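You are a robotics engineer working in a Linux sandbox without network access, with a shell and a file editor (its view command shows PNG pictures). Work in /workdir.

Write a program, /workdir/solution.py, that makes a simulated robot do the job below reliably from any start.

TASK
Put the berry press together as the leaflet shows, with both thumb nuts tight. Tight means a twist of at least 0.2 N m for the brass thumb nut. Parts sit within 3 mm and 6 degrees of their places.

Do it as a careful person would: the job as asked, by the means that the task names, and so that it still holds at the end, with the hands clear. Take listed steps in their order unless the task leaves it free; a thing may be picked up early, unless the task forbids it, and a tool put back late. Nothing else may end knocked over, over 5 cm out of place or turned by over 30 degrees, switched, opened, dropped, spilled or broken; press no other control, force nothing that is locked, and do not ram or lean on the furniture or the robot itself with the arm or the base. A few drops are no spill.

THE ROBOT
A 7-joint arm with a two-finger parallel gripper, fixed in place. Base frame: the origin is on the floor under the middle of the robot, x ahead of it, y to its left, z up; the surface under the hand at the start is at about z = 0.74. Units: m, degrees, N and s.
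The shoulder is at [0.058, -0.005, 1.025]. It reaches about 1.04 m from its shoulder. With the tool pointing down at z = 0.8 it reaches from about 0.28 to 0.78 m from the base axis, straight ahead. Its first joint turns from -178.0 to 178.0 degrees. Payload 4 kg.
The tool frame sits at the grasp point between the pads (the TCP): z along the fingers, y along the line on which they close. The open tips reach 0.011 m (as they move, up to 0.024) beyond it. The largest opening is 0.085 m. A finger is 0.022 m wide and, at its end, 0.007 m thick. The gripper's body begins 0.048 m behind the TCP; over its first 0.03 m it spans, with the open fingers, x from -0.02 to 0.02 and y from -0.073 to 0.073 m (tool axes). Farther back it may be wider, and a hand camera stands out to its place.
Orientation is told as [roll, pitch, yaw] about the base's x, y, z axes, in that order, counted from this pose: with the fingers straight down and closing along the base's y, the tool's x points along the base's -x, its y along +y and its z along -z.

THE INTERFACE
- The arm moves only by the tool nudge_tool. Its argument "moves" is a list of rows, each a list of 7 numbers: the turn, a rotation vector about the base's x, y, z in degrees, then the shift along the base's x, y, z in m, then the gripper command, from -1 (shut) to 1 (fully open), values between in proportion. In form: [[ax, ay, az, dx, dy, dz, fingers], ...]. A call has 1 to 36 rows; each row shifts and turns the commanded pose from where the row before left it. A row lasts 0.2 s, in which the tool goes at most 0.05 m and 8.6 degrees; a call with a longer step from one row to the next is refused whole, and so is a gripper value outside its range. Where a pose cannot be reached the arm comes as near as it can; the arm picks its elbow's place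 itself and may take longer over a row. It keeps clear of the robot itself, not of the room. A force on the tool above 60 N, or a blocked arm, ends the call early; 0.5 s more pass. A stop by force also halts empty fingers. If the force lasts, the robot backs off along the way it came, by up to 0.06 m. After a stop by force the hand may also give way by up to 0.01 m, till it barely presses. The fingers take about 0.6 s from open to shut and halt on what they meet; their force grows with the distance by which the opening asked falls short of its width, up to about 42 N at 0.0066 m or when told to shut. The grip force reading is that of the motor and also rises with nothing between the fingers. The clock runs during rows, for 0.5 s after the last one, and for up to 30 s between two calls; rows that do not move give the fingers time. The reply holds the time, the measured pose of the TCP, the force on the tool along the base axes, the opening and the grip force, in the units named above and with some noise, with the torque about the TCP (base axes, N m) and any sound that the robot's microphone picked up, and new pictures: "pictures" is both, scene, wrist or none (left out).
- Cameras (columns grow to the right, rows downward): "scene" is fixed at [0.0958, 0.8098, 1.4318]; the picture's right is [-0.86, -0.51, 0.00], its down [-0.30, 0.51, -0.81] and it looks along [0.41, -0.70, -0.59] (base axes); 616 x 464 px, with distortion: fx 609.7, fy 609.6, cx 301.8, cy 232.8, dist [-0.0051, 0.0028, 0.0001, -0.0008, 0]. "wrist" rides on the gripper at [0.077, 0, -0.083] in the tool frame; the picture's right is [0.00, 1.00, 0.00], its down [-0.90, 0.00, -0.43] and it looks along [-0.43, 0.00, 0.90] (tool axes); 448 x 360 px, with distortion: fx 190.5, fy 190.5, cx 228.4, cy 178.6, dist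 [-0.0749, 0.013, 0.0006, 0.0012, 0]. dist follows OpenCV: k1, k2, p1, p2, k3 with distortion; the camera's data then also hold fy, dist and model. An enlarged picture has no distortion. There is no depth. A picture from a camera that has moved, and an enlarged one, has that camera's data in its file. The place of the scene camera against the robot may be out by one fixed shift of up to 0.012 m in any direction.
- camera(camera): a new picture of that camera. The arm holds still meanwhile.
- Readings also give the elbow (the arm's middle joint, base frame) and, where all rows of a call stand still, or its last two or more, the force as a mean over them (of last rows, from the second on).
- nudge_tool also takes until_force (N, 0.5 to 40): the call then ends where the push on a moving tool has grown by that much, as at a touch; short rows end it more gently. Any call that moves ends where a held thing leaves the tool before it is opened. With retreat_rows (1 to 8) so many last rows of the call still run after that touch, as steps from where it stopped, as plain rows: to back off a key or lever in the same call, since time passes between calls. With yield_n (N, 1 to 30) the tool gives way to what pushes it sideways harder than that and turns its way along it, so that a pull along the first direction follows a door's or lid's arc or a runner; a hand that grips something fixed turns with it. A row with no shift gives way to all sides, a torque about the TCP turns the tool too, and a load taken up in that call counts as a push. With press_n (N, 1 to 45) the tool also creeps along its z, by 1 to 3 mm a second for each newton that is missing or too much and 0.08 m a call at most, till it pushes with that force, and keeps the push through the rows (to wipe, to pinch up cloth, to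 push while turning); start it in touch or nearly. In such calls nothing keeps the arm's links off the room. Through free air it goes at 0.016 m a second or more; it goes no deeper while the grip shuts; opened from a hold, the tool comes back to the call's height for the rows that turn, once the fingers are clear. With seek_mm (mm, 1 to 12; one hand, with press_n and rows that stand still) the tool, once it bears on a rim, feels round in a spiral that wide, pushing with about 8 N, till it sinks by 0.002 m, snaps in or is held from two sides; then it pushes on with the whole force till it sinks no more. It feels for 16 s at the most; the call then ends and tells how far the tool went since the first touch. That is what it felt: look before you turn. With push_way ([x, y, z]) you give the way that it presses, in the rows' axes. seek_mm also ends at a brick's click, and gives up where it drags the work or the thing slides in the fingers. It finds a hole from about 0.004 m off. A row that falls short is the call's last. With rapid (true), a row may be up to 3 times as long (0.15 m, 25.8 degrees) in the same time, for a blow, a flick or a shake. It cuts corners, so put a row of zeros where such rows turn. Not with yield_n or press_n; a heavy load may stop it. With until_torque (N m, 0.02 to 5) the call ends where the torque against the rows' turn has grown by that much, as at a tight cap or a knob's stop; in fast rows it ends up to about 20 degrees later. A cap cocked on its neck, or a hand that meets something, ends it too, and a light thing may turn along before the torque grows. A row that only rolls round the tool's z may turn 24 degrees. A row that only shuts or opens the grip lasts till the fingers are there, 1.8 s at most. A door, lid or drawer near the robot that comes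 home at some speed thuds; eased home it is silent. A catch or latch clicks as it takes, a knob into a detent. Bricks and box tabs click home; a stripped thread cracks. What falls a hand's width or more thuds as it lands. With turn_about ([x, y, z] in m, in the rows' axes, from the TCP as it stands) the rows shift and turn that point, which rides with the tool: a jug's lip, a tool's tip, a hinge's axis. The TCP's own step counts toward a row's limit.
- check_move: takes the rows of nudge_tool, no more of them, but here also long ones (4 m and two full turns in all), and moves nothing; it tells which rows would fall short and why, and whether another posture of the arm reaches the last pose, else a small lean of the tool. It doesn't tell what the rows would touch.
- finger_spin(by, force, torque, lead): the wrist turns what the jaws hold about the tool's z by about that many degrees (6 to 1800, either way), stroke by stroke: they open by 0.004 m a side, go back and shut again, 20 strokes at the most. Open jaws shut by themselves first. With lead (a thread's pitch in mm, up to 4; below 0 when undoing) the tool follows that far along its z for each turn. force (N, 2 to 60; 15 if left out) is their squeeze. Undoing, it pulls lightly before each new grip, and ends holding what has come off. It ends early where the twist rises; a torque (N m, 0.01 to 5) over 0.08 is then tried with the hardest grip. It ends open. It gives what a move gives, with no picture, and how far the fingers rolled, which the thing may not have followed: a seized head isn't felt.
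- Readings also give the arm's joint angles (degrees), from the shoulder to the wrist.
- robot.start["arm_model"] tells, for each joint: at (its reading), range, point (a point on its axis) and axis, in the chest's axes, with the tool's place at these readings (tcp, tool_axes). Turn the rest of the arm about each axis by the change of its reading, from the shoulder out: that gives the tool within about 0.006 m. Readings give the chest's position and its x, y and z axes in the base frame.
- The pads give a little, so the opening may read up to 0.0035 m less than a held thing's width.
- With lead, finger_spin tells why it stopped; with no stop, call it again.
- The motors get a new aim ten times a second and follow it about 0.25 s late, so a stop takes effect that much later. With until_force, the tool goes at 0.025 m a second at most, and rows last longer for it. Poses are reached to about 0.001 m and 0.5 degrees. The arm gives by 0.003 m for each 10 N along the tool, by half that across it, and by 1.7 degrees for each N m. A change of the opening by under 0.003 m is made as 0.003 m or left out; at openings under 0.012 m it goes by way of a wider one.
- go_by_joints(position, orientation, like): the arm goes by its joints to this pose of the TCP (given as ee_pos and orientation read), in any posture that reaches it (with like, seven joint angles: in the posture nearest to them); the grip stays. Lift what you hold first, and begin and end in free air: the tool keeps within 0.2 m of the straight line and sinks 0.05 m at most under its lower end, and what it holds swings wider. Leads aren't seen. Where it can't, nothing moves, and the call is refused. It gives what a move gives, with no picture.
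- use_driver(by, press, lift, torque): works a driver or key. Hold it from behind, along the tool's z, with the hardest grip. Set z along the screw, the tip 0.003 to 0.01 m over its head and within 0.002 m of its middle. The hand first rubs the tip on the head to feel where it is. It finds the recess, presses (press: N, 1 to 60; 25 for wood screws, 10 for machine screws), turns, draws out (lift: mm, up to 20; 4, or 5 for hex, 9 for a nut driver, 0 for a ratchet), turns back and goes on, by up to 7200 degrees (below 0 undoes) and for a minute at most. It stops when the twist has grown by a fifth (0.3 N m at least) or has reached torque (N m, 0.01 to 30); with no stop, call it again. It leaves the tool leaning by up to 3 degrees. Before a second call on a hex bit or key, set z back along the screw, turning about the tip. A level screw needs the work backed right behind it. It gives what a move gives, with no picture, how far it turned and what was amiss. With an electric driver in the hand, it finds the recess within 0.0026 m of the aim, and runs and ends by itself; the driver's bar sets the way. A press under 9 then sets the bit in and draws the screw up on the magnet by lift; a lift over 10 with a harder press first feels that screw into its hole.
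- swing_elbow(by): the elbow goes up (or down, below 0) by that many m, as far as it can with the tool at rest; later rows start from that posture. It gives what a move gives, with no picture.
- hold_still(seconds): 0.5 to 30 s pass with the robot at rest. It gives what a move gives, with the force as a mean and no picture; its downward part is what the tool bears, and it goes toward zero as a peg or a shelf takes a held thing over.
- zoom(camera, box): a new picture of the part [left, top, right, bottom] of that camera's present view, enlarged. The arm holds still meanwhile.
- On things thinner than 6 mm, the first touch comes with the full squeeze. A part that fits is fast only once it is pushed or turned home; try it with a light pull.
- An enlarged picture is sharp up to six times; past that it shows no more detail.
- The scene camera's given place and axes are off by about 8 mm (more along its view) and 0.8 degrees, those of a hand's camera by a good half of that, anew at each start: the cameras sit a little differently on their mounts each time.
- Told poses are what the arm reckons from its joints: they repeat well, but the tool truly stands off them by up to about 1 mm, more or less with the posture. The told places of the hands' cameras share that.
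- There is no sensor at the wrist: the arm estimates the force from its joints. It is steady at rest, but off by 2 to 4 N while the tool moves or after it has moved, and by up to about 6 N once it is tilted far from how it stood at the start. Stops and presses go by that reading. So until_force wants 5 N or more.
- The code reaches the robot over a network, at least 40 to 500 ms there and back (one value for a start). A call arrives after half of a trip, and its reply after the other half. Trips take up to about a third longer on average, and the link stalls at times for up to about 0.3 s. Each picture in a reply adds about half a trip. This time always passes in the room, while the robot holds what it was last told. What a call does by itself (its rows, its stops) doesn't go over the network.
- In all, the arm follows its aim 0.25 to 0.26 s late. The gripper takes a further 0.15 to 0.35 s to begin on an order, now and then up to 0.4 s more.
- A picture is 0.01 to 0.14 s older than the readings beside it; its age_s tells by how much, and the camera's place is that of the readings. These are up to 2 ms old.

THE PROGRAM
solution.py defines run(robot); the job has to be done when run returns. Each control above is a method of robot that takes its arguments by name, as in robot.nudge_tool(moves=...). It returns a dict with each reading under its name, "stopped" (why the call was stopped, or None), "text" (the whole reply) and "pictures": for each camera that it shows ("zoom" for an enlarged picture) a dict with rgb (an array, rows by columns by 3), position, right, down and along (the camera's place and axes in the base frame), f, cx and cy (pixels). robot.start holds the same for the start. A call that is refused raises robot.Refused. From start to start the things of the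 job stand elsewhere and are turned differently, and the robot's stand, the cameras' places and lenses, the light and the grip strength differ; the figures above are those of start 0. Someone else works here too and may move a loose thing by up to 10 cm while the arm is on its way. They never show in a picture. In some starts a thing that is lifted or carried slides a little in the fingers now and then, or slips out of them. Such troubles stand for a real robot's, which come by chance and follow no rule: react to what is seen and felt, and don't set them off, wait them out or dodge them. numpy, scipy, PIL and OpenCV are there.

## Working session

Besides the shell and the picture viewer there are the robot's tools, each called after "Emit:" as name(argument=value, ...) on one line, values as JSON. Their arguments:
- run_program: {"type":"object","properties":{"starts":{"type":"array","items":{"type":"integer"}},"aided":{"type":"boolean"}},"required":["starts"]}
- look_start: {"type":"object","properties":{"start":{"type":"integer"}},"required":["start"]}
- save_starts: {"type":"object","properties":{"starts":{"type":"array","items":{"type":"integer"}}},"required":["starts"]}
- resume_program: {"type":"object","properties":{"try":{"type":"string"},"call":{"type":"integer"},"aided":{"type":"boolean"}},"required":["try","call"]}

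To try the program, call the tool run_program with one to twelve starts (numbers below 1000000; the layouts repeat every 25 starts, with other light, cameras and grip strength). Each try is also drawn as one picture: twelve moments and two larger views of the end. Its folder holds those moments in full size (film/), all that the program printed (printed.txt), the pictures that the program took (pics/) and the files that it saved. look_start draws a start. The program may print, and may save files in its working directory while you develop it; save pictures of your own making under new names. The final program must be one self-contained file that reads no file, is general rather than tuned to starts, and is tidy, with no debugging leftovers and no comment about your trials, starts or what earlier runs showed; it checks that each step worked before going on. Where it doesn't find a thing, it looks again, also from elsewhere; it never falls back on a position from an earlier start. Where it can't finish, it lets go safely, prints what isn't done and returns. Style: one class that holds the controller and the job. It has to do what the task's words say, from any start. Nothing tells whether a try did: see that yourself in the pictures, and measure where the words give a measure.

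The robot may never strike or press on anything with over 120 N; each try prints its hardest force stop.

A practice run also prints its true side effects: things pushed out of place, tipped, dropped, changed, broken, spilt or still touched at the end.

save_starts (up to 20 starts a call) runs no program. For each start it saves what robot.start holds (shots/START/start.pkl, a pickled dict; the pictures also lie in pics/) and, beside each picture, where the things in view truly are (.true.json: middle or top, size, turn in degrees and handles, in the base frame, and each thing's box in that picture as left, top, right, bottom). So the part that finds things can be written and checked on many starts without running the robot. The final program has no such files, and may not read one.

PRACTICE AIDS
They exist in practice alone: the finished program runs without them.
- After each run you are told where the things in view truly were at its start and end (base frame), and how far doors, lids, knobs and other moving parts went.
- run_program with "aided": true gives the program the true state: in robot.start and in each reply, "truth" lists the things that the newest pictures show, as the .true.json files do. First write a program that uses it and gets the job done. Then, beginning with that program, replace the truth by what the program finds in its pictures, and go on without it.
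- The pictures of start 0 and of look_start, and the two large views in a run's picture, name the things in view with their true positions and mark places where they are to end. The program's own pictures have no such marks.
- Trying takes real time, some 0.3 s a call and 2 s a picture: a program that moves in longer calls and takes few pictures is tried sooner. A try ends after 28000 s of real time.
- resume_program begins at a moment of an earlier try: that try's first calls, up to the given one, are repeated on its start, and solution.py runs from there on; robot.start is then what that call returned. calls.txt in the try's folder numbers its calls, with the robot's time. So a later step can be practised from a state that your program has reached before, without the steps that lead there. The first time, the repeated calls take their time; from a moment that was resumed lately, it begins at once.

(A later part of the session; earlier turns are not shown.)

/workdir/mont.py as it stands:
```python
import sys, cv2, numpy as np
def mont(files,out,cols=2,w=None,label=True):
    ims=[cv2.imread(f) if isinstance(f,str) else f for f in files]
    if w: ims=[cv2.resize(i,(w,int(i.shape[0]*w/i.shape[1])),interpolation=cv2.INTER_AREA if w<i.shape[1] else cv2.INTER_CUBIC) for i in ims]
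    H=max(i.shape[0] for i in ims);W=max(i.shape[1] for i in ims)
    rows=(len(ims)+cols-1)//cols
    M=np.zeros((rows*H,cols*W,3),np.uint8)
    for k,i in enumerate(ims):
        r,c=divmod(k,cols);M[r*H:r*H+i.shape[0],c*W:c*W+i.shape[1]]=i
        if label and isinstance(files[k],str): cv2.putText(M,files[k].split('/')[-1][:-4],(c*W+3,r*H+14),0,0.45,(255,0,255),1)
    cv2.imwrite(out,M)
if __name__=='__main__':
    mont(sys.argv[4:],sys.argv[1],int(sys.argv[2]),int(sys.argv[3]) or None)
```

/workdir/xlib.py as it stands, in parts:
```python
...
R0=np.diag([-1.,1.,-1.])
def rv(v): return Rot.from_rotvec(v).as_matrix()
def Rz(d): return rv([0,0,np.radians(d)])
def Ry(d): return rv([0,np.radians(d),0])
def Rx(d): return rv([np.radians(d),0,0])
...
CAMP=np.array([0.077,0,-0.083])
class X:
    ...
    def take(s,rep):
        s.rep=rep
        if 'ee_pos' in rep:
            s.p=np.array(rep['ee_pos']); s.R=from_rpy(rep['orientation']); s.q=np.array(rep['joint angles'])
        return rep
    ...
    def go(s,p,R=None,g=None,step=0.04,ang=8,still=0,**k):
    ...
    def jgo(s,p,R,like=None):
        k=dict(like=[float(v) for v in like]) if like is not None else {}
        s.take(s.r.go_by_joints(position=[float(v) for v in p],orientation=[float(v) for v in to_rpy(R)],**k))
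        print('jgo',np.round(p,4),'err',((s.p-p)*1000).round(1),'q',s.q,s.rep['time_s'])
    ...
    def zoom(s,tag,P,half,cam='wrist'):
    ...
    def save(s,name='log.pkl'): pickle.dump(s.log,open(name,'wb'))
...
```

```bash
cd /workdir; ls runs/002*; cat runs/002*/printed.txt; cat runs/002*/calls.txt | head -20
```

```text
ls: cannot access 'runs/002*': No such file or directory
cat: 'runs/002*/printed.txt': No such file or directory
cat: 'runs/002*/calls.txt': No such file or directory
```

```bash
cd /workdir; ls runs/003* runs/003*/pics; head -30 runs/003*/printed.txt | cut -c1-200; cat runs/003*/calls.txt | head -8 | cut -c1-200; python3 mont.py v/a.png 4 0 runs/003*/pics/00[1-8]_zoom.png; python3 mont.py v/b.png 3 0 runs/003*/pics/009_zoom.png runs/003*/pics/01[0-3]_zoom.png
```

```text
runs/003_start0:
calls.txt
film
film.png
log.pkl
pics
printed.txt
solution.py

runs/003_start0/pics:
000_scene.json
000_scene.png
000_wrist.json
000_wrist.png
003_zoom.json
003_zoom.png
006_zoom.json
006_zoom.png
007_zoom.json
007_zoom.png
009_zoom.json
009_zoom.png
011_zoom.json
011_zoom.png
012_zoom.json
012_zoom.png
015_zoom.json
015_zoom.png
017_zoom.json
017_zoom.png
027_zoom.json
027_zoom.png
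032_zoom.json
032_zoom.png
037_zoom.json
037_zoom.png
041_zoom.json
041_zoom.png
047_zoom.json
047_zoom.png
051_zoom.json
051_zoom.png
052_wrist.json
052_wrist.png
055_zoom.json
055_zoom.png
056_wrist.json
056_wrist.png
058_zoom.json
058_zoom.png
059_wrist.json
059_wrist.png
061_zoom.json
061_zoom.png
062_wrist.json
062_wrist.png
065_zoom.json
065_zoom.png
go [0.5   0.085 1.02 ] err mm [-0.7 -0.4  0.2] deg [ 0.  -0.1  0. ] q [-21.2  28.1 -50.2  85.2  21.8  76.8 149.4] F [1.2, 0.9, 0.6] w 0.0853 0.0 
go [0.6747 0.1055 0.967 ] err mm [ 0.9 -0.5  0.3] deg [0.02 0.36 0.1 ] q [ -9.7  62.5 -74.1  45.6  59.4  98.9 175.8] F [1.3, -0.4, 0.0] w 0.0853 0.0 
go [0.634 0.129 0.967] err mm [ 34.7 -20.1  -0. ] deg [ 9.00e-02 -5.00e-02 -5.29e+01] q [  -8.5   77.  -115.3   49.    96.8  117.4  175.3] F [1.3, 1.6, 0.2] w 0.0853 0.1 
go [0.6008 0.1152 0.967 ] err mm [65.8 -5.7 -1.1] deg [  0.11  -0.12 -96.9 ] q [  -8.8   77.1 -115.2   49.8   96.4  117.4  175.7] F [2.2, 0.9, 0.1] w 0.0853 0.1 
go [0.587 0.082 0.967] err mm [78.8 26.9 -0.4] deg [ 2.900e-01 -4.000e-02 -1.419e+02] q [  -8.9   77.  -115.3   50.1   96.3  117.4  175.5] F [1.6, 1.1, 0.3] w 0.0853 0.1 
go [0.6008 0.0488 0.967 ] err mm [-1.6  1.  -1. ] deg [-0.14  0.42  0.2 ] q [-25.2  54.4 -74.   70.2  51.2  89.6   5.7] F [2.1, 0.2, 0.4] w 0.0853 0.1 
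go [0.634 0.035 0.967] err mm [ 0.3  0.1 -0. ] deg [0.2 0.1 0. ] q [-23.8  60.5 -80.5  61.6  59.5  96.2  53.1] F [1.0, 1.9, -0.1] w 0.0853 0.0 
9.089562892913818
time_s: 14.5
ee_pos: [0.6343, 0.0351, 0.967]
orientation: [-0.1, 0.2, -90.0]
wrist_force: [1.0, 1.9, -0.1]
torque: [-0.38, 0.03, -0.16]
grip_width: 0.0853
grip_force: 0.0
joint angles: [-23.8, 60.5, -80.5, 61.6, 59.5, 96.2, 53.1]
elbow: [0.3881, -0.1562, 1.2372]
joints allow a turn about the tool's z of: [250.0, -130.0]
chest position: [0.0001, 0.0001, 1.0248]
chest axes: [[1.0, 0.0, 0.0], [0.0, 1.0, 0.0], [0.0, 0.0, 1.0]]
go [0.6008 0.0488 0.977 ] err mm [-0.3 -0.2  0.4] deg [-0.07 -0.07 -0.1 ] q [-25.3  53.6 -74.5  69.3  51.   90.5   5.8] F [1.8, -0.7, 0.7] w 0.0853 0.1 
go [0.587 0.082 0.977] err mm [-0.3  0.7 -0. ] deg [-0.2 -0.   0.2] q [-21.   48.8 -66.3  71.5  43.8  85.7 -39.5] F [1.1, -0.9, 0.8] w 0.0853 0.0 
go [0.6008 0.1152 0.977 ] err mm [ 0.6 -0.4  0.5] deg [ 0.07  0.07 -0.2 ] q [-12.6  46.4 -54.3  66.6  36.2  83.5 -81.2] F [1.2, 0.0, 0.9] w 0.0853 0.1 
go [0.634 0.129 0.977] err mm [-0.3  1.1 -0.3] deg [0.2 0.  0.1] q [  -5.4   47.9  -44.4   57.4   31.3   85.  -120.7] F [1.2, 0.7, 0.3] w 0.0853 0.0 
go [0.6337 0.1301 1.    ] err mm [-0.7 -0.9 -0.4] deg [ 0.  -0.1  0.1] q [  -4.9   46.9  -44.2   54.5   30.5   88.1 -119.6] F [1.3, 0.1, -0.8] w 0.0853 0.1 
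go [0.484 0.21  1.   ] err mm [ 0.4  0.4 -0.2] deg [ 0.  -0.3  0.1] q [  -3.    32.4  -49.1   82.7   25.    75.8 -137.6] F [1.7, 0.2, 0.0] w 0.0853 0.0 
go [0.484 0.21  0.917] err mm [-0.1  0.3 -0.1] deg [-0.2  0.3  0.1] q [  -1.8   37.7  -46.3   90.9   29.3   64.5 -141.5] F [0.7, 1.3, 0.9] w 0.0853 0.0 
go [0.4839 0.2103 1.    ] err mm [-0.1 -0.3  0.9] deg [ 0.1 -0.2  0. ] q [  -2.9   32.6  -49.1   82.2   24.8   76.6 -137.4] F [0.5, 0.0, -0.4] w 0.0853 0.1 
go [0.468 0.093 0.98 ] err mm [ 0.5 -0.3 -0.3] deg [ 0.   0.1 -0.4] q [ -22.2   27.1  -51.3   95.3   22.3   68.6 -124.7] F [0.9, 0.6, 0.1] w 0.0853 0.0 
go [0.468 0.093 0.897] err mm [-0.7  0.7 -0.4] deg [-0.2  0.1  0.1] q [ -18.5   33.   -46.5  103.6   28.6   56.1 -130. ] F [1.4, 0.9, 0.3] w 0.0853 0.1 
1 1.3 s nudge_tool
2 3.3 s nudge_tool
3 3.4 s zoom
4 5.2 s nudge_tool
5 5.2 s zoom
6 5.4 s zoom
7 6.3 s nudge_tool
8 6.4 s zoom
```

View /workdir/v/a.png

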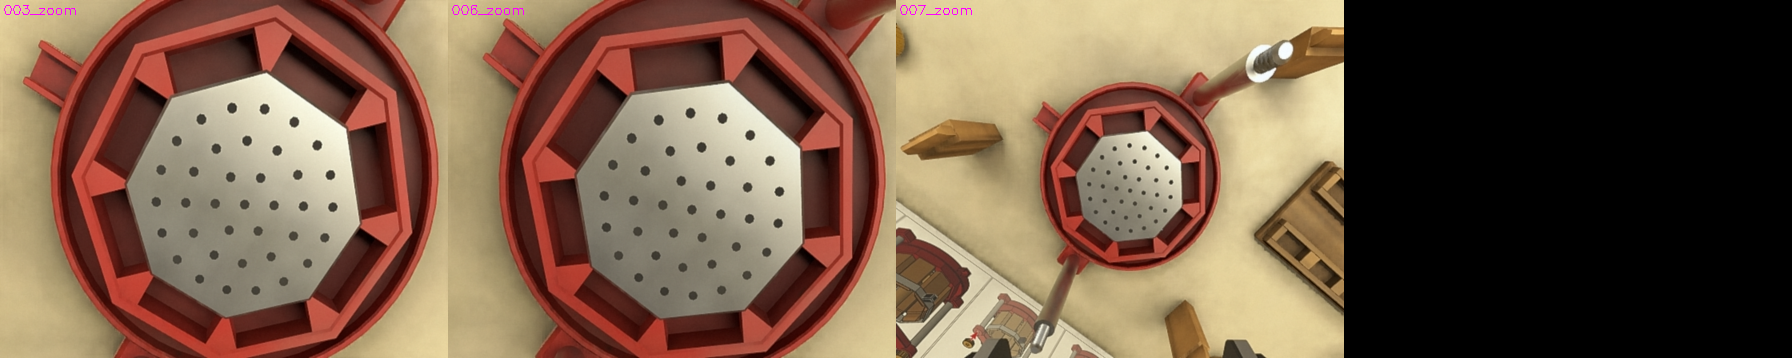

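View /workdir/v/b.png

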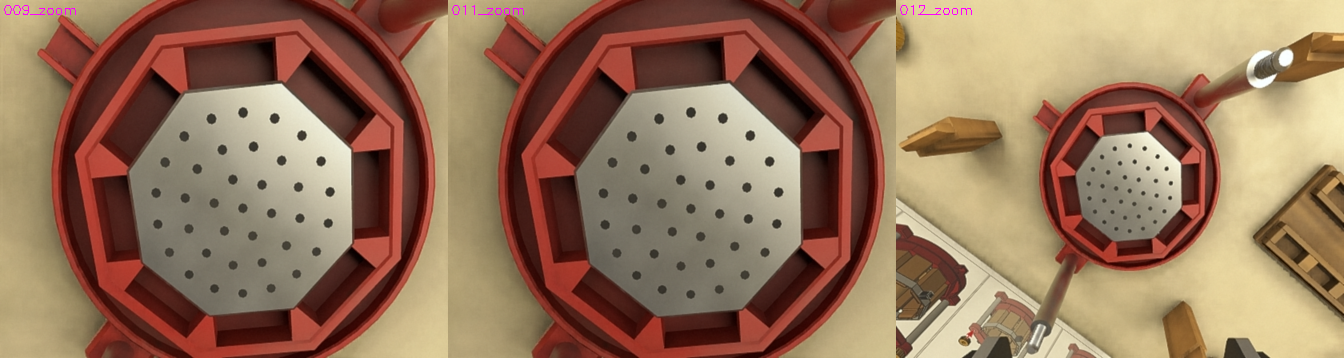

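```bash
cd /workdir; P=runs/003_start0/pics; python3 mont.py v/a.png 3 600 $P/015_zoom.png $P/027_zoom.png $P/032_zoom.png $P/037_zoom.png $P/041_zoom.png $P/047_zoom.png; python3 mont.py v/b.png 3 600 $P/051_zoom.png $P/055_zoom.png $P/061_zoom.png $P/065_zoom.png $P/052_wrist.png $P/062_wrist.png
```

```text
(no output)
```

View /workdir/v/a.png

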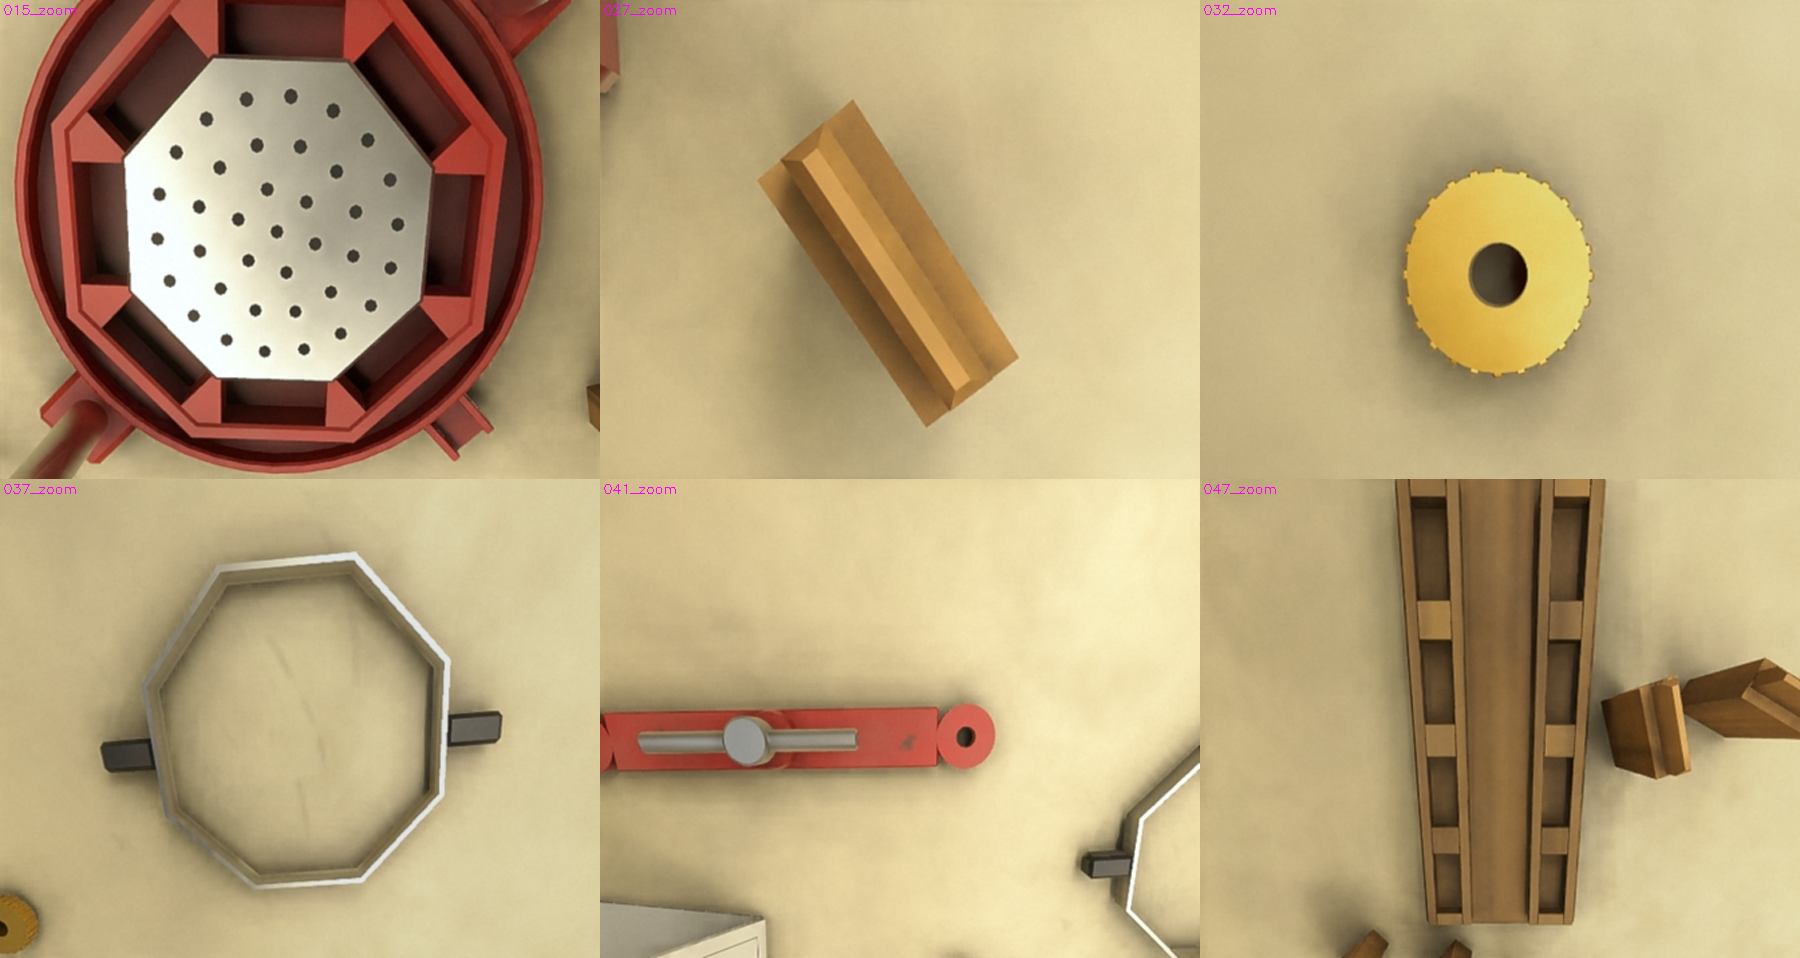

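View /workdir/v/b.png

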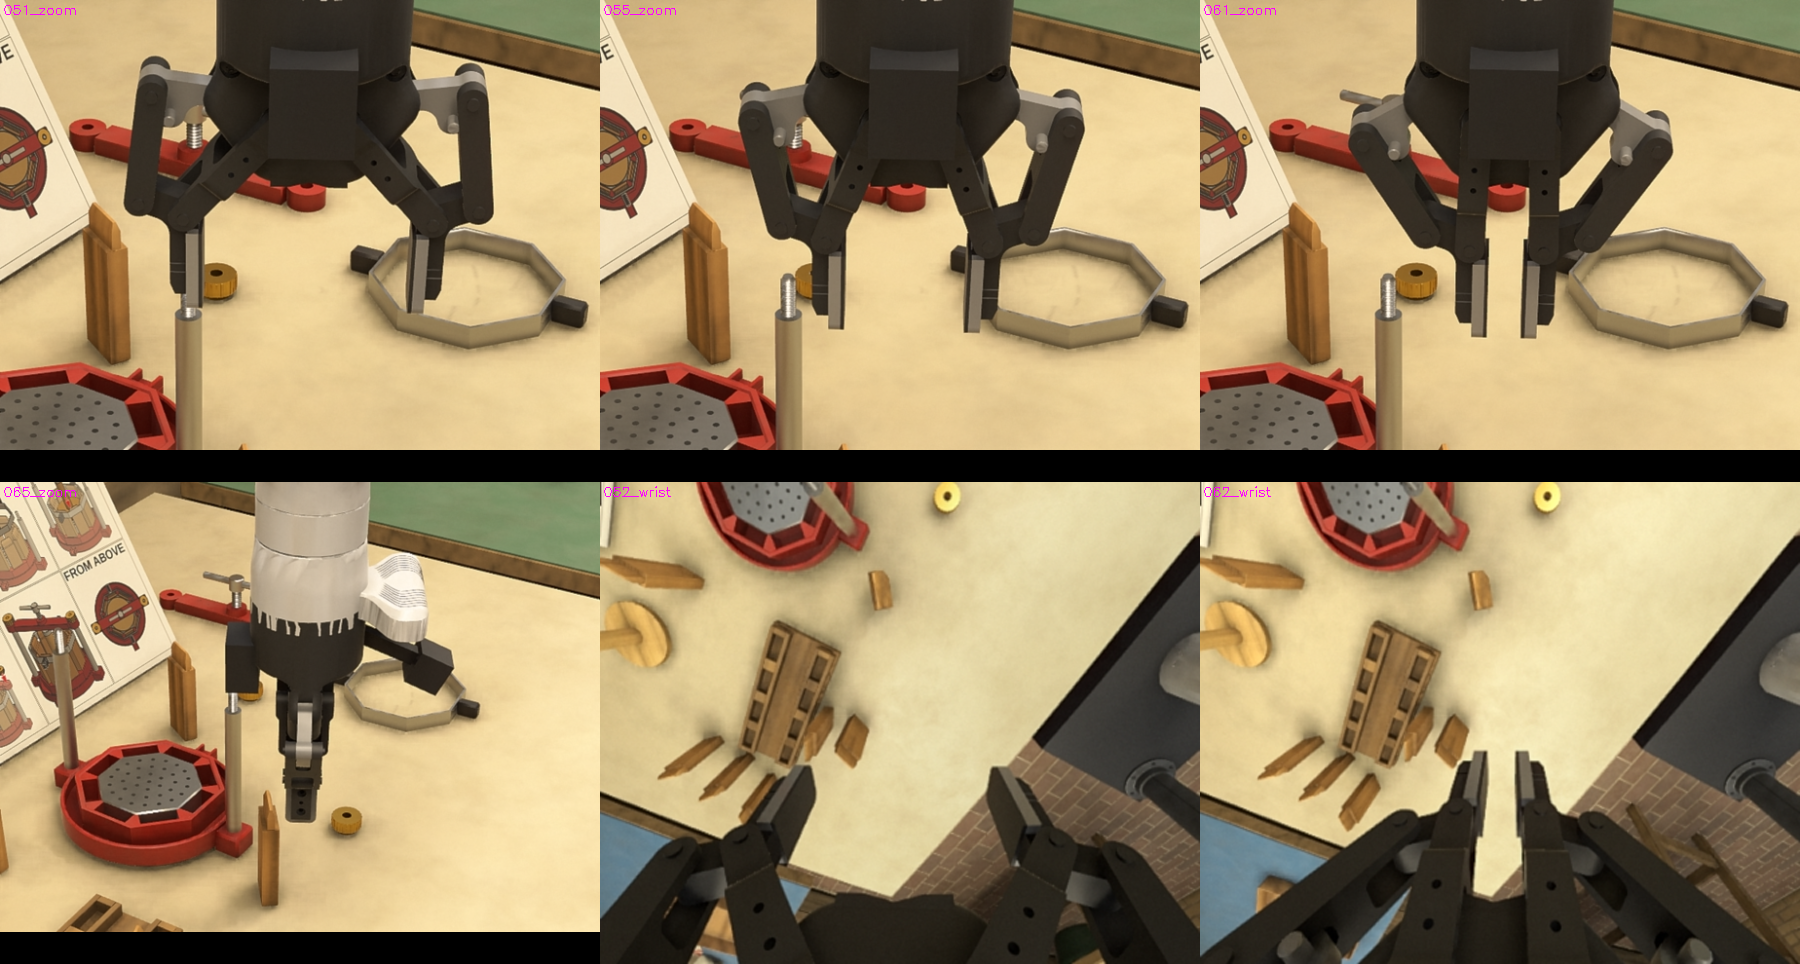

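```bash
cd /workdir; cat >> xlib.py <<'EOF'
class Kin:
    def __init__(s,st):
        m=st['arm_model']; s.at=np.array(m['at']); s.pt=np.array(m['point']); s.ax=np.array(m['axis']); s.ax/=np.linalg.norm(s.ax,axis=1)[:,None]
        s.c=np.array(st['chest position']); s.p0=np.array(m['tcp']); s.R0=np.array(m['tool_axes']).T; s.rng=np.array(m['range'])
    def fk(s,q):
        R=np.eye(3);t=np.zeros(3);P=[];A=[]
        for i in range(7):
            P.append(R@s.pt[i]+t);A.append(R@s.ax[i])
            Q=rv(s.ax[i]*np.radians(q[i]-s.at[i])); t=R@(s.pt[i]-Q@s.pt[i])+t; R=R@Q
        return R@s.p0+t+s.c,R@s.R0,np.array(P)+s.c,np.array(A)
    def ik(s,p,R):
        az=np.degrees(np.arctan2(p[1],p[0]-0.06)); yaw=np.degrees(np.arctan2(R[1,1],R[0,1]))-90
        q=np.array([az,35,0,75,0,70,(180+yaw-az+180)%360-180.])
        for it in range(60):
            pp,RR,P,A=s.fk(q); e=np.r_[p-pp,0.3*Rot.from_matrix(R@RR.T).as_rotvec()]
            if np.linalg.norm(e)<1e-4: break
            J=np.r_[np.cross(A,pp-P).T,0.3*A.T]; J[:,2]=0
            d=J.T@np.linalg.solve(J@J.T+1e-4*np.eye(6),e); d*=min(1,0.3/np.abs(d).max()); q=q+np.degrees(d); q[3]=max(q[3],2)
        q[6]=(q[6]+180)%360-180
        return q,np.linalg.norm(e)<1e-3 and np.all(q>=s.rng[:,0]) and np.all(q<=s.rng[:,1])
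def look(P,yaw,dist,tilt=0,side=0):
    """camera's axis on P, tool tilted by tilt (25.5: camera straight down)"""
    R=Rz(yaw)@Rx(side)@R0@Ry(tilt)
    a=R@np.array([-0.4316,0,0.9021])
    return np.array(P)-a*dist-R@CAMP,R
EOF
cat > e2.py <<'EOF'
def run(robot):
    x=X(robot); K=Kin(robot.start)
    def jg(p,R):
        q,ok=K.ik(p,R)
        if not ok: print('no ik',p,q.round()); return False
        try: x.jgo(p,R,q)
        except robot.Refused as e: print('refused',e); return False
        print('   mine',q.round(1)); return True
    p=np.array([0.55,0.05,1.05]); R=Rz(120)@R0
    jg(p,R)
    for i in range(4): x.go(p,R)
    for i in range(3):
        x.take(robot.nudge_tool(moves=[[0]*6+[1]])); print('zero',(x.p-p)*1000,x.rep['orientation'])
    for i in range(6):
        x.take(robot.nudge_tool(moves=[[0,0,0,0.0003,0,0,1]])); print('0.3x',(x.p-p)*1000,x.rep['orientation'])
    for i in range(6):
        x.take(robot.nudge_tool(moves=[[0,0,0,0,-0.0003,0,1]])); print('-0.3y',(x.p-p)*1000,x.rep['orientation'])
    for i in range(3):
        x.take(robot.nudge_tool(moves=[[0,0.2,0,0,0,0,1]])); print('0.2ry',(x.p-p)*1000,x.rep['orientation'])
    for i in range(3):
        x.take(robot.nudge_tool(moves=[[0,0,0,0.0,0,-0.01,1]]*2+[[0]*6+[1]]*3)); print('-20z still',(x.p-p)*1000,x.rep['orientation'])
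    c=np.array([0.634,0.082,0.768])
    def view(tag,P,yaw,dist,tilt,half,side=0):
        p,R=look(P,yaw,dist,tilt,side)
        if jg(p,R): x.zoom(tag,P,half)
    for yaw,tilt,d in ((30,25,.32),(90,25,.32),(135,0,.34),(180,25,.32),(225,25,.32),(270,0,.34),(330,10,.34),(180,45,.36),(90,-10,.38),(270,25,.42)):
        view('pan',c,yaw,d,tilt,0.075)
        if tilt<=0:
            for sg in (1,-1): x.zoom('rod',c+[0.092*sg,-0.003*sg,0.125],0.02)
            x.zoom('panw',c+[0,0,0.04],0.13)
    x.go([*x.p[:2],1.05])
    for tag,P,half,views in (('stave',[0.484,0.133,0.825],0.025,((36,0,.25),(126,0,.25),(216,0,.25),(306,-10,.25),(126,-20,.27),(36,25,.25))),
        ('nut',[0.468,0.016,0.748],0.02,((60,-15,.27),(300,-15,.27))),
        ('hoop',[0.517,-0.218,0.748],0.08,((4,25,.3),(94,-10,.3),(184,0,.3),(274,-10,.3))),
        ('bar',[0.76,-0.273,0.76],0.09,((0,0,.3),(60,-10,.3),(300,-10,.3),(10,-15,.33))),
        ('plunger',[0.77,0.333,0.79],0.06,((50,-10,.32),(0,-10,.32),(-30,-10,.34))),
        ('stand',[0.55,0.329,0.755],0.09,((60,0,.36),(200,0,.36),(300,0,.36)))):
        for yaw,tilt,d in views:
            view(tag,P,yaw,d,tilt,half)
        x.go(x.p+[0,0,0.05])
    x.save()
EOF
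cat xlib.py e2.py > solution.py
```

```text
(no output)
```

Emit:
run_program(starts=[0])

```text
start 0: the program ran to its end; ended at 248 s after 98 calls; force stops 0; side effects: none; picture: runs/004_start0/film.png
truly, at the start (base frame, m): press pan middle [0.634, 0.082, 0.824], turned -2.0 degrees; oak stave middle [0.641, 0.457, 0.79], turned 41.0 degrees; oak stave middle [0.484, 0.133, 0.79], turned 126.0 degrees; oak stave middle [0.714, 0.226, 0.79], turned -4.0 degrees; oak stave middle [0.485, 0.324, 0.79], turned 109.0 degrees; oak stave middle [0.528, 0.488, 0.79], turned -55.0 degrees; oak stave middle [0.44, 0.314, 0.79], turned -25.0 degrees; oak stave middle [0.585, 0.465, 0.79], turned -130.0 degrees; oak stave middle [0.684, -0.042, 0.79], turned 149.0 degrees; steel hoop middle [0.517, -0.218, 0.748], turned -86.0 degrees; wooden plunger middle [0.77, 0.333, 0.791], turned -59.0 degrees; crossbar middle [0.76, -0.273, 0.769], turned 1.0 degrees; brass thumb nut middle [0.468, 0.016, 0.747], turned 0.0 degrees; brass thumb nut middle [0.661, -0.137, 0.747], turned 17.0 degrees; stave stand middle [0.55, 0.329, 0.752], turned -90.0 degrees; press leaflet middle [0.893, 0.022, 0.873], turned -95.0 degrees
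truly, at the end (base frame, m): press pan middle [0.634, 0.082, 0.824], turned -2.0 degrees; oak stave middle [0.641, 0.457, 0.79], turned 41.0 degrees; oak stave middle [0.484, 0.133, 0.79], turned 126.0 degrees; oak stave middle [0.714, 0.226, 0.79], turned -4.0 degrees; oak stave middle [0.485, 0.324, 0.79], turned 109.0 degrees; oak stave middle [0.528, 0.488, 0.79], turned -55.0 degrees; oak stave middle [0.44, 0.314, 0.79], turned -25.0 degrees; oak stave middle [0.585, 0.465, 0.79], turned -130.0 degrees; oak stave middle [0.684, -0.042, 0.79], turned 149.0 degrees; steel hoop middle [0.517, -0.218, 0.748], turned -86.0 degrees; wooden plunger middle [0.77, 0.333, 0.791], turned -59.0 degrees; crossbar middle [0.76, -0.273, 0.769], turned 1.0 degrees; brass thumb nut middle [0.468, 0.016, 0.747], turned 0.0 degrees; brass thumb nut middle [0.661, -0.137, 0.747], turned 17.0 degrees; stave stand middle [0.55, 0.329, 0.752], turned -90.0 degrees
  7.6  103.8 -155.7] 161.9
   mine [ -18.6   54.4    0.    44.6    9.6  104.1 -157. ]
jgo [ 0.5229 -0.3021  0.9237] err [-0.3 -0.2  0.1] q [-36.9  43.3   1.1  65.8  -8.4  77.7 -46. ] 168.4
   mine [-37.5  43.4   0.   65.5  -7.7  77.9 -46.5]
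jgo [ 0.5694 -0.2143  0.9356] err [0.6 0.3 0.2] q [-23.2  38.   -0.5  72.7   0.3  69.3  26.6] 173.0
   mine [-23.   37.9   0.   72.8  -0.   69.2  27. ]
jgo [ 0.5111 -0.1339  0.9237] err [0.1 0.2 0.5] q [-11.5  27.1  -1.6  95.7  12.5  55.5  97.1] 177.5
   mine [-10.4  27.    0.   96.   11.8  55.1  97.7]
go [ 0.5112 -0.1337  0.9742] err mm [-0.2 -0.3 -0. ] deg [0. 0. 0.] q [-12.   23.8  -2.3  90.8  11.7  63.6  98.9] F [0.7, 0.8, -0.3] w 0.0853 0.1 
no ik [ 0.70752 -0.273    0.94763] [ -23.   74.    0.    2.   -0.  111. -157.]
no ik [ 0.71786784 -0.34597504  0.93566642] [ -32.   99.    0.    2. -201. -152.   73.]
jgo [ 0.7179 -0.2     0.9357] err [-0.2  0.4 -0.1] q [-14.5  53.4  -1.9  43.2   8.7  76.8 131.9] 181.6
   mine [-13.8  53.2   0.   43.4   7.4  76.5 132.5]
jgo [ 0.643  -0.2936  0.9504] err [ 0.2 -0.2 -0.3] q [ -31.4   43.2    0.2   62.   -11.    64.  -134.7] 195.9
   mine [ -31.5   43.1    0.    62.2  -11.    63.8 -134.5]
go [ 0.6432 -0.2938  1.0001] err mm [0.1 0.  0.9] deg [-0.1  -0.02 -0.13] q [ -30.9   41.5    1.1   55.8  -11.    71.8 -136.1] F [1.0, 0.5, 0.3] w 0.0853 0.1 
jgo [0.7084 0.2595 0.9819] err [-0.3  0.6 -0.3] q [  19.6   53.1    0.3   35.2   -5.3   82.9 -149.3] 200.2
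   mine [  19.5   53.3    0.    34.9   -5.1   83.2 -149.2]
jgo [0.6741 0.333  0.9819] err [ 0.1 -0.3  0.2] q [ 30.   53.2  -2.5  35.1   7.4  83.  148.3] 216.0
   mine [ 30.6  53.3   0.   34.7   5.1  83.3 149.2]
no ik [0.67687459 0.38676598 0.99820436] [  36.   80.    0.    2.  192. -128.  -58.]
go [0.6742 0.3327 1.0321] err mm [ 0.   0.6 -0.6] deg [ 0.1  -0.    0.02] q [ 30.2  55.1  -2.5  22.1   7.4  94.2 149.6] F [1.6, 0.8, -0.3] w 0.0853 0.0 
jgo [0.5108 0.2611 0.9968] err [ 0.2 -0.   0.2] q [  31.6   30.9    3.1   73.6   -1.7   75.5 -148.3] 233.0
   mine [  29.9   31.     0.    73.6   -0.    75.4 -149.9]
jgo [0.6236 0.3558 0.9968] err [ 0.2 -0.1 -0.1] q [ 31.6  58.5  -3.4  20.4   2.9 101.1 -12.7] 240.9
   mine [ 32.1  58.3   0.   20.7  -0.  101.  -12.1]
jgo [0.5108 0.3969 0.9968] err [-0.  -0.2 -0.7] q [41.5 43.   0.4 51.9  0.  85.  79. ] 246.4
   mine [41.2 43.   0.  51.7 -0.  85.2 78.8]
go [0.5108 0.3967 1.0461] err mm [-0.2 -0.1  0.8] deg [ 0.05 -0.09 -0.1 ] q [41.4 42.8  0.1 43.1  0.1 94.  78.8] F [2.6, 0.5, -0.6] w 0.0853 0.1
```

```bash
cd /workdir; ls runs; head -40 runs/004*/printed.txt | cut -c1-200; grep -E "no ik|refused" runs/004*/printed.txt
```

```text
001_start0
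003_start0
004_start0
jgo [0.55 0.05 1.05] err [ 0.   0.5 -0.2] q [  6.2  25.6   0.7  72.7  -0.3  81.8 -65.5] 11.5
   mine [  5.7  25.5   0.   72.7  -0.   81.8 -65.7]
go [0.55 0.05 1.05] err mm [ 0.4 -0.6 -0.1] deg [0. 0. 0.] q [  6.1  25.6   0.8  72.6  -0.4  81.9 -65.3] F [1.3, 0.2, 0.8] w 0.0853 0.0 
go [0.55 0.05 1.05] err mm [-0.1  0.8  0.8] deg [0. 0. 0.] q [  6.2  25.6   0.7  72.5  -0.3  82.  -65.5] F [1.4, 0.3, 0.5] w 0.0853 0.0 
go [0.55 0.05 1.05] err mm [-0.3 -1.  -0.2] deg [0. 0. 0.] q [  6.   25.5   0.8  72.7  -0.4  81.8 -65.3] F [1.3, 0.7, 0.6] w 0.0853 0.1 
go [0.55 0.05 1.05] err mm [0.1 0.4 0. ] deg [0. 0. 0.] q [  6.2  25.6   0.7  72.6  -0.3  81.9 -65.5] F [1.3, 1.0, 0.2] w 0.0853 0.0 
zero [ 0.   0.3 -0.1] [0.0, 0.0, 120.0]
zero [ 0.   0.3 -0.1] [0.0, 0.0, 120.0]
zero [ 0.   0.3 -0.1] [0.0, 0.0, 120.0]
0.3x [ 0.   0.3 -0.1] [0.0, 0.0, 120.0]
0.3x [ 0.   0.3 -0.1] [0.0, 0.0, 120.0]
0.3x [1.4 0.  0.1] [0.0, 0.0, 120.0]
0.3x [1.3 0.  0. ] [0.0, 0.0, 120.0]
0.3x [1.3 0.  0. ] [0.0, 0.0, 120.0]
0.3x [1.3 0.  0. ] [0.0, 0.0, 120.0]
-0.3y [1.3 0.  0. ] [0.0, 0.0, 120.0]
-0.3y [1.3 0.  0. ] [0.0, 0.0, 120.0]
-0.3y [ 1.9 -0.9  0. ] [0.0, 0.0, 120.0]
-0.3y [ 1.9 -0.8 -0.1] [0.0, 0.0, 120.0]
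-0.3y [ 1.9 -0.8  0. ] [0.0, 0.0, 120.0]
-0.3y [ 1.9 -0.8  0. ] [0.0, 0.0, 120.0]
0.2ry [ 1.9 -0.8  0. ] [0.0, 0.0, 120.0]
0.2ry [ 1.9 -0.8  0. ] [0.0, 0.0, 120.0]
0.2ry [ 1.8 -1.6 -1. ] [0.4, -0.4, 120.0]
-20z still [  1.9  -1.6 -20.7] [0.3, -0.3, 120.1]
-20z still [  1.8  -1.8 -40.3] [0.3, -0.3, 120.1]
-20z still [  1.6  -1.7 -60. ] [0.3, -0.3, 120.1]
no ik [0.66130964 0.09776723 0.98022918] [  14.   97.    0.    2.  258. -173.   93.]
jgo [0.634  0.1135 0.9802] err [-0.1  0.2  0.1] q [  23.9   47.9    2.4   50.5   21.2   91.4 -113.3] 37.2
   mine [  22.9   48.     0.    50.3   22.9   91.8 -114.3]
jgo [0.6833 0.0327 0.9917] err [-0.3 -0.3  0.3] q [  3.1  47.1   0.5  44.6  -0.2  88.  -47.7] 41.4
   mine [  2.9  47.4   0.   44.1  -0.   88.5 -47.9]
jgo [0.6025 0.082  0.9802] err [-0.4  0.2  0.6] q [ 11.   20.6  -0.4  99.4   8.8  35.9 -17.3] 45.6
   mine [ 11.1  20.6   0.   99.6   8.   35.5 -16.6]
jgo [0.6117 0.0597 0.9802] err [ 0.4 -0.   0.8] q [ -4.8  25.4  -0.8  91.9 -24.8  48.3  63.5] 50.6
   mine [ -4.3  25.5   0.   91.8 -25.3  48.7  63.8]
jgo [0.634  0.1517 0.9917] err [-0.4  0.5 -0.4] q [14.7 41.9 -0.2 54.9  0.2 83.1 75.1] 53.3
   mine [14.7 42.   0.  54.7 -0.  83.3 75.3]
jgo [0.6082 0.0969 1.0004] err [ 0.2 -0.4 -0.3] q [  4.9  43.1  -3.8  52.1  -3.7  93.  142.3] 58.1
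   mine [  6.6  42.8   0.   52.5  -5.9  92.8 143.5]
no ik [0.66130964 0.09776723 0.98022918] [  14.   97.    0.    2.  258. -173.   93.]
no ik [ 0.70752 -0.273    0.94763] [ -23.   74.    0.    2.   -0.  111. -157.]
no ik [ 0.71786784 -0.34597504  0.93566642] [ -32.   99.    0.    2. -201. -152.   73.]
no ik [0.67687459 0.38676598 0.99820436] [  36.   80.    0.    2.  192. -128.  -58.]
```

```bash
cd /workdir; cat > cal0.py <<'EOF'
from xlib import *
from scipy.optimize import least_squares
from scipy import ndimage as ndi
L=pickle.load(open('runs/004_start0/log.pkl','rb'))
def cam(e,d):
    c=e['pic']; Rc=np.array([c['right'],c['down'],c['along']]).T; u,_,vt=np.linalg.svd(Rc); Rc=u@vt
    return np.array(c['position'])+Rc@d[:3],Rc@rv(d[3:6])
def proj(e,d,P):
    p,Rc=cam(e,d); v=(P-p)@Rc; c=e['pic']; return v[:,:2]/v[:,2:]*c['f']+[c['cx'],c['cy']]
def back(e,d,uv,z):
    p,Rc=cam(e,d); c=e['pic']; r=np.c_[(np.array(uv,float).reshape(-1,2)-[c['cx'],c['cy']])/c['f'],np.ones(len(np.reshape(uv,(-1,2))))]@Rc.T
    return p+r*((z-p[2])/r[:,2])[:,None]
def holes(e):
    g=e['pic']['rgb'].astype(np.float32)[...,1]; 
    cl=cv2.morphologyEx(g,cv2.MORPH_CLOSE,cv2.getStructuringElement(cv2.MORPH_ELLIPSE,(17,17)))
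    bh=(cl-g)/cl
    n,lab,st,ce=cv2.connectedComponentsWithStats((bh>0.25).astype(np.uint8))
    out=[]
    for i in range(1,n):
        if 15<st[i,4]<150 and max(st[i,2:4])<15:
            m=ndi.binary_dilation(lab==i,iterations=2); w=np.clip(bh-0.08,0,1)*m; yy,xx=np.nonzero(m); out.append([(xx*w[yy,xx]).sum()/w.sum(),(yy*w[yy,xx]).sum()/w.sum()])
    return np.array(out)
if __name__=='__main__':
    V=[e for e in L if e['tag']=='pan']; d=np.zeros(6); obs=[]
    for e in V:
        h=holes(e); P=back(e,d,h,0.768)[:,:2]; k=np.linalg.norm(P-[0.634,0.082],axis=1)<0.042; h=h[k];P=P[k]
        c=P.mean(0); c=P[np.argmin(np.linalg.norm(P-c,axis=1))]; r=np.linalg.norm(P-c,axis=1); a=np.degrees(np.arctan2(*(P-c).T[::-1]))
        print(len(h),c.round(4),[ (np.median(r[abs(r-k*0.011)<0.004]).round(4), np.median(a[abs(r-k*0.011)<0.004]%(60/k)).round(1)) for k in (1,2,3)])
        obs.append((h,P-c))
    pickle.dump(obs,open('obs.pkl','wb'))
EOF
python3 cal0.py
```

```text
31 [0.6358 0.0914] [(np.float64(0.0122), np.float64(58.3)), (np.float64(0.0243), np.float64(28.3)), (np.float64(0.0365), np.float64(18.3))]
31 [0.6387 0.0845] [(np.float64(0.0121), np.float64(58.4)), (np.float64(0.0227), np.float64(28.4)), (np.float64(0.0352), np.float64(18.5))]
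30 [0.6291 0.0831] [(np.float64(0.0122), np.float64(58.3)), (np.float64(0.0227), np.float64(28.3)), (np.float64(0.0354), np.float64(18.3))]
31 [0.6343 0.0933] [(np.float64(0.0122), np.float64(58.3)), (np.float64(0.0243), np.float64(28.3)), (np.float64(0.0365), np.float64(18.3))]
33 [0.6341 0.0889] [(np.float64(0.0121), np.float64(58.4)), (np.float64(0.0243), np.float64(28.4)), (np.float64(0.0365), np.float64(18.4))]
32 [0.6359 0.0907] [(np.float64(0.0121), np.float64(58.4)), (np.float64(0.0243), np.float64(28.3)), (np.float64(0.0364), np.float64(18.4))]
30 [0.6319 0.0835] [(np.float64(0.0122), np.float64(58.3)), (np.float64(0.0227), np.float64(28.3)), (np.float64(0.0354), np.float64(18.3))]
29 [0.6286 0.0871] [(np.float64(0.0122), np.float64(58.3)), (np.float64(0.0227), np.float64(28.4)), (np.float64(0.0338), np.float64(18.2))]
31 [0.6344 0.0931] [(np.float64(0.0121), np.float64(58.2)), (np.float64(0.0242), np.float64(28.2)), (np.float64(0.0363), np.float64(18.2))]
```

```bash
cd /workdir; cat > cal1.py <<'EOF'
from cal0 import *
H=np.array([[0,0]]+[[k*np.cos(j*np.pi/3/k),k*np.sin(j*np.pi/3/k)] for k in (1,2,3) for j in range(6*k)])
V=[e for e in L if e['tag']=='pan']; obs=[]
def model(x): 
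    P=np.c_[H*x[4],np.zeros(37)]@Rz(x[2]).T+[x[0],x[1],x[3]]; return P
for e in V:
    h=holes(e); P=back(e,np.zeros(6),h,0.768)[:,:2]
    M=model([0,0,-1.7,0,0.01215])[:,:2]
    best=max(P,key=lambda c:(np.linalg.norm(P[:,None]-M[None]-c,axis=2).min(1)<0.0015).sum())
    D=np.linalg.norm(P[:,None]-M[None]-best,axis=2); k=D.min(1)<0.0015
    obs.append((h[k],D.argmin(1)[k])); print(k.sum(),best.round(4))
def res(x,pitch=None):
    y=x[:5].copy()
    if pitch: y[4]=pitch
    P=model(y); return np.concatenate([(proj(e,x[5:],P[i])-h).ravel() for e,(h,i) in zip(V,obs)])
for pitch in (None,0.012):
    r=least_squares(res,[0.634,0.082,-1.7,0.768,0.012,0,0,0,0,0,0],x_scale='jac',args=(pitch,))
    print(r.x[:5].round(5),(r.x[5:8]*1000).round(2),np.degrees(r.x[8:]).round(3),np.sqrt(np.mean(r.fun**2)))
    P=model(np.r_[r.x[:4],pitch or r.x[4]])
    print([ (back(e,r.x[5:],h,r.x[3])-P[i]).mean(0)[:2].__mul__(1000).round(2).tolist() for e,(h,i) in zip(V,obs)])
np.save('d4.npy',r.x)
EOF
python3 cal1.py
```

```text
37 [0.6358 0.0914]
37 [0.6329 0.0951]
37 [0.6355 0.0934]
37 [0.6343 0.0933]
37 [0.6341 0.0889]
37 [0.6359 0.0907]
37 [0.6383 0.0938]
37 [0.635  0.0974]
37 [0.6344 0.0931]
[ 0.63514  0.09214 -4.36007  0.77646  0.012  ] [ 3.28  0.36 -4.44] [-0.076 -0.395  2.661] 0.5124549631132971
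[[-0.06, -0.25], [-0.06, -0.08], [0.2, -0.01], [-0.1, -0.18], [0.15, -0.03], [0.18, -0.1], [-0.12, 0.61], [-0.26, -0.05], [0.02, 0.05]]
[ 6.35140000e-01  9.21400000e-02 -4.36048000e+00  7.76460000e-01
  4.39248747e+05] [ 3.28  0.36 -4.51] [-0.076 -0.395  2.661] 0.5124558299555961
[[-0.06, -0.25], [-0.06, -0.08], [0.2, -0.01], [-0.1, -0.18], [0.15, -0.03], [0.18, -0.1], [-0.12, 0.61], [-0.26, -0.05], [0.02, 0.05]]
```

```bash
cd /workdir; cat > meas.py <<'EOF'
from cal0 import *
H=np.array([[0,0]]+[[k*np.cos(j*np.pi/3/k),k*np.sin(j*np.pi/3/k)] for k in (1,2,3) for j in range(6*k)])*0.012
V=[e for e in L if e['tag']=='pan']; obs=[]
def model(x): return np.c_[H,np.zeros(37)]@Rz(x[2]).T+[x[0],x[1],x[3]]
for e in V:
    h=holes(e); P=back(e,np.zeros(6),h,0.768)[:,:2]
    M=model([0,0,-1.7,0])[:,:2]*1.012
    best=max(P,key=lambda c:(np.linalg.norm(P[:,None]-M[None]-c,axis=2).min(1)<0.0015).sum())
    D=np.linalg.norm(P[:,None]-M[None]-best,axis=2); k=D.min(1)<0.0015
    obs.append((h[k],D.argmin(1)[k]))
n=len(V)
def res(x):
    P=model(x); t=x[10:].reshape(n,3)
    return np.concatenate([(proj(e,x[4:10],P[i]+tt)-h).ravel()/0.1 for e,(h,i),tt in zip(V,obs,t)]+[x[4:7]/0.004,x[7:10]/0.008,t.ravel()/0.0003])
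r=least_squares(res,np.r_[0.634,0.092,-1.7,0.768,np.zeros(6+3*n)],x_scale='jac'); X_=r.x; d=X_[4:10]
def ortho(e,c,yaw,half,px=0.0001,axes=None):
    n=int(2*half/px); g=(np.arange(n)-n/2+.5)*px; u,v=np.meshgrid(g,-g)
    A=Rz(yaw)[:,:2].T if axes is None else np.array(axes)@Rz(yaw).T
    P=c+u.reshape(-1,1)*A[0]+v.reshape(-1,1)*A[1]
    uv=proj(e,d,P).astype(np.float32).reshape(n,n,2)
    im=cv2.remap(e['pic']['rgb'][...,::-1],uv[...,0],uv[...,1],cv2.INTER_CUBIC).copy()
    return im
def grid(im,half,px,step=0.01):
    n=im.shape[0]
    for k in range(-int(half/step),int(half/step)+1):
        u=int(round(n/2+k*step/px-.5))
        for j in range(-int(half/step),int(half/step)+1):
            w=int(round(n/2+j*step/px-.5)); cv2.drawMarker(im,(u,w),(255,255,0),cv2.MARKER_CROSS,5,1)
        cv2.putText(im,f'{k*step*1000:.0f}',(u-8,12),0,0.35,(255,0,0),1); cv2.putText(im,f'{-k*step*1000:.0f}',(0,u+4),0,0.35,(255,0,0),1)
    return im
if __name__=='__main__':
    print(X_[:4].round(5),(d[:3]*1000).round(2),np.degrees(d[3:]).round(3),np.sqrt(np.mean(r.fun[:-6-3*n]**2))*0.1); print((X_[10:].reshape(n,3)*1000).round(2))
    print(np.sqrt(np.diag(np.linalg.inv(r.jac.T@r.jac)))[:10].round(5))
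    c=np.array([X_[0],X_[1],X_[3]]); t=X_[10:].reshape(n,3)
    cv2.imwrite('v/a.png',np.hstack([grid(ortho(V[2],c+t[2],X_[2],0.075,0.00017),0.075,0.00017),grid(ortho(V[1],c+t[1],X_[2],0.075,0.00017),0.075,0.00017)]))
EOF
python3 meas.py
```

```text
[ 0.63467  0.09218 -1.21333  0.77636] [ 2.67 -1.15 -4.34] [-0.3   -0.308 -0.485] 0.04513321283164955
[[ 0.04 -0.42  0.21]
 [-0.12 -0.21  0.18]
 [ 0.27  0.14  0.16]
 [-0.11 -0.06  0.03]
 [ 0.25 -0.07 -0.18]
 [ 0.12 -0.05 -0.13]
 [-0.12  0.77 -0.26]
 [-0.4   0.07  0.07]
 [ 0.07 -0.17 -0.09]]
[0.00011 0.00011 0.06671 0.00038 0.00019 0.00019 0.00037 0.00043 0.00045
 0.00114]
```

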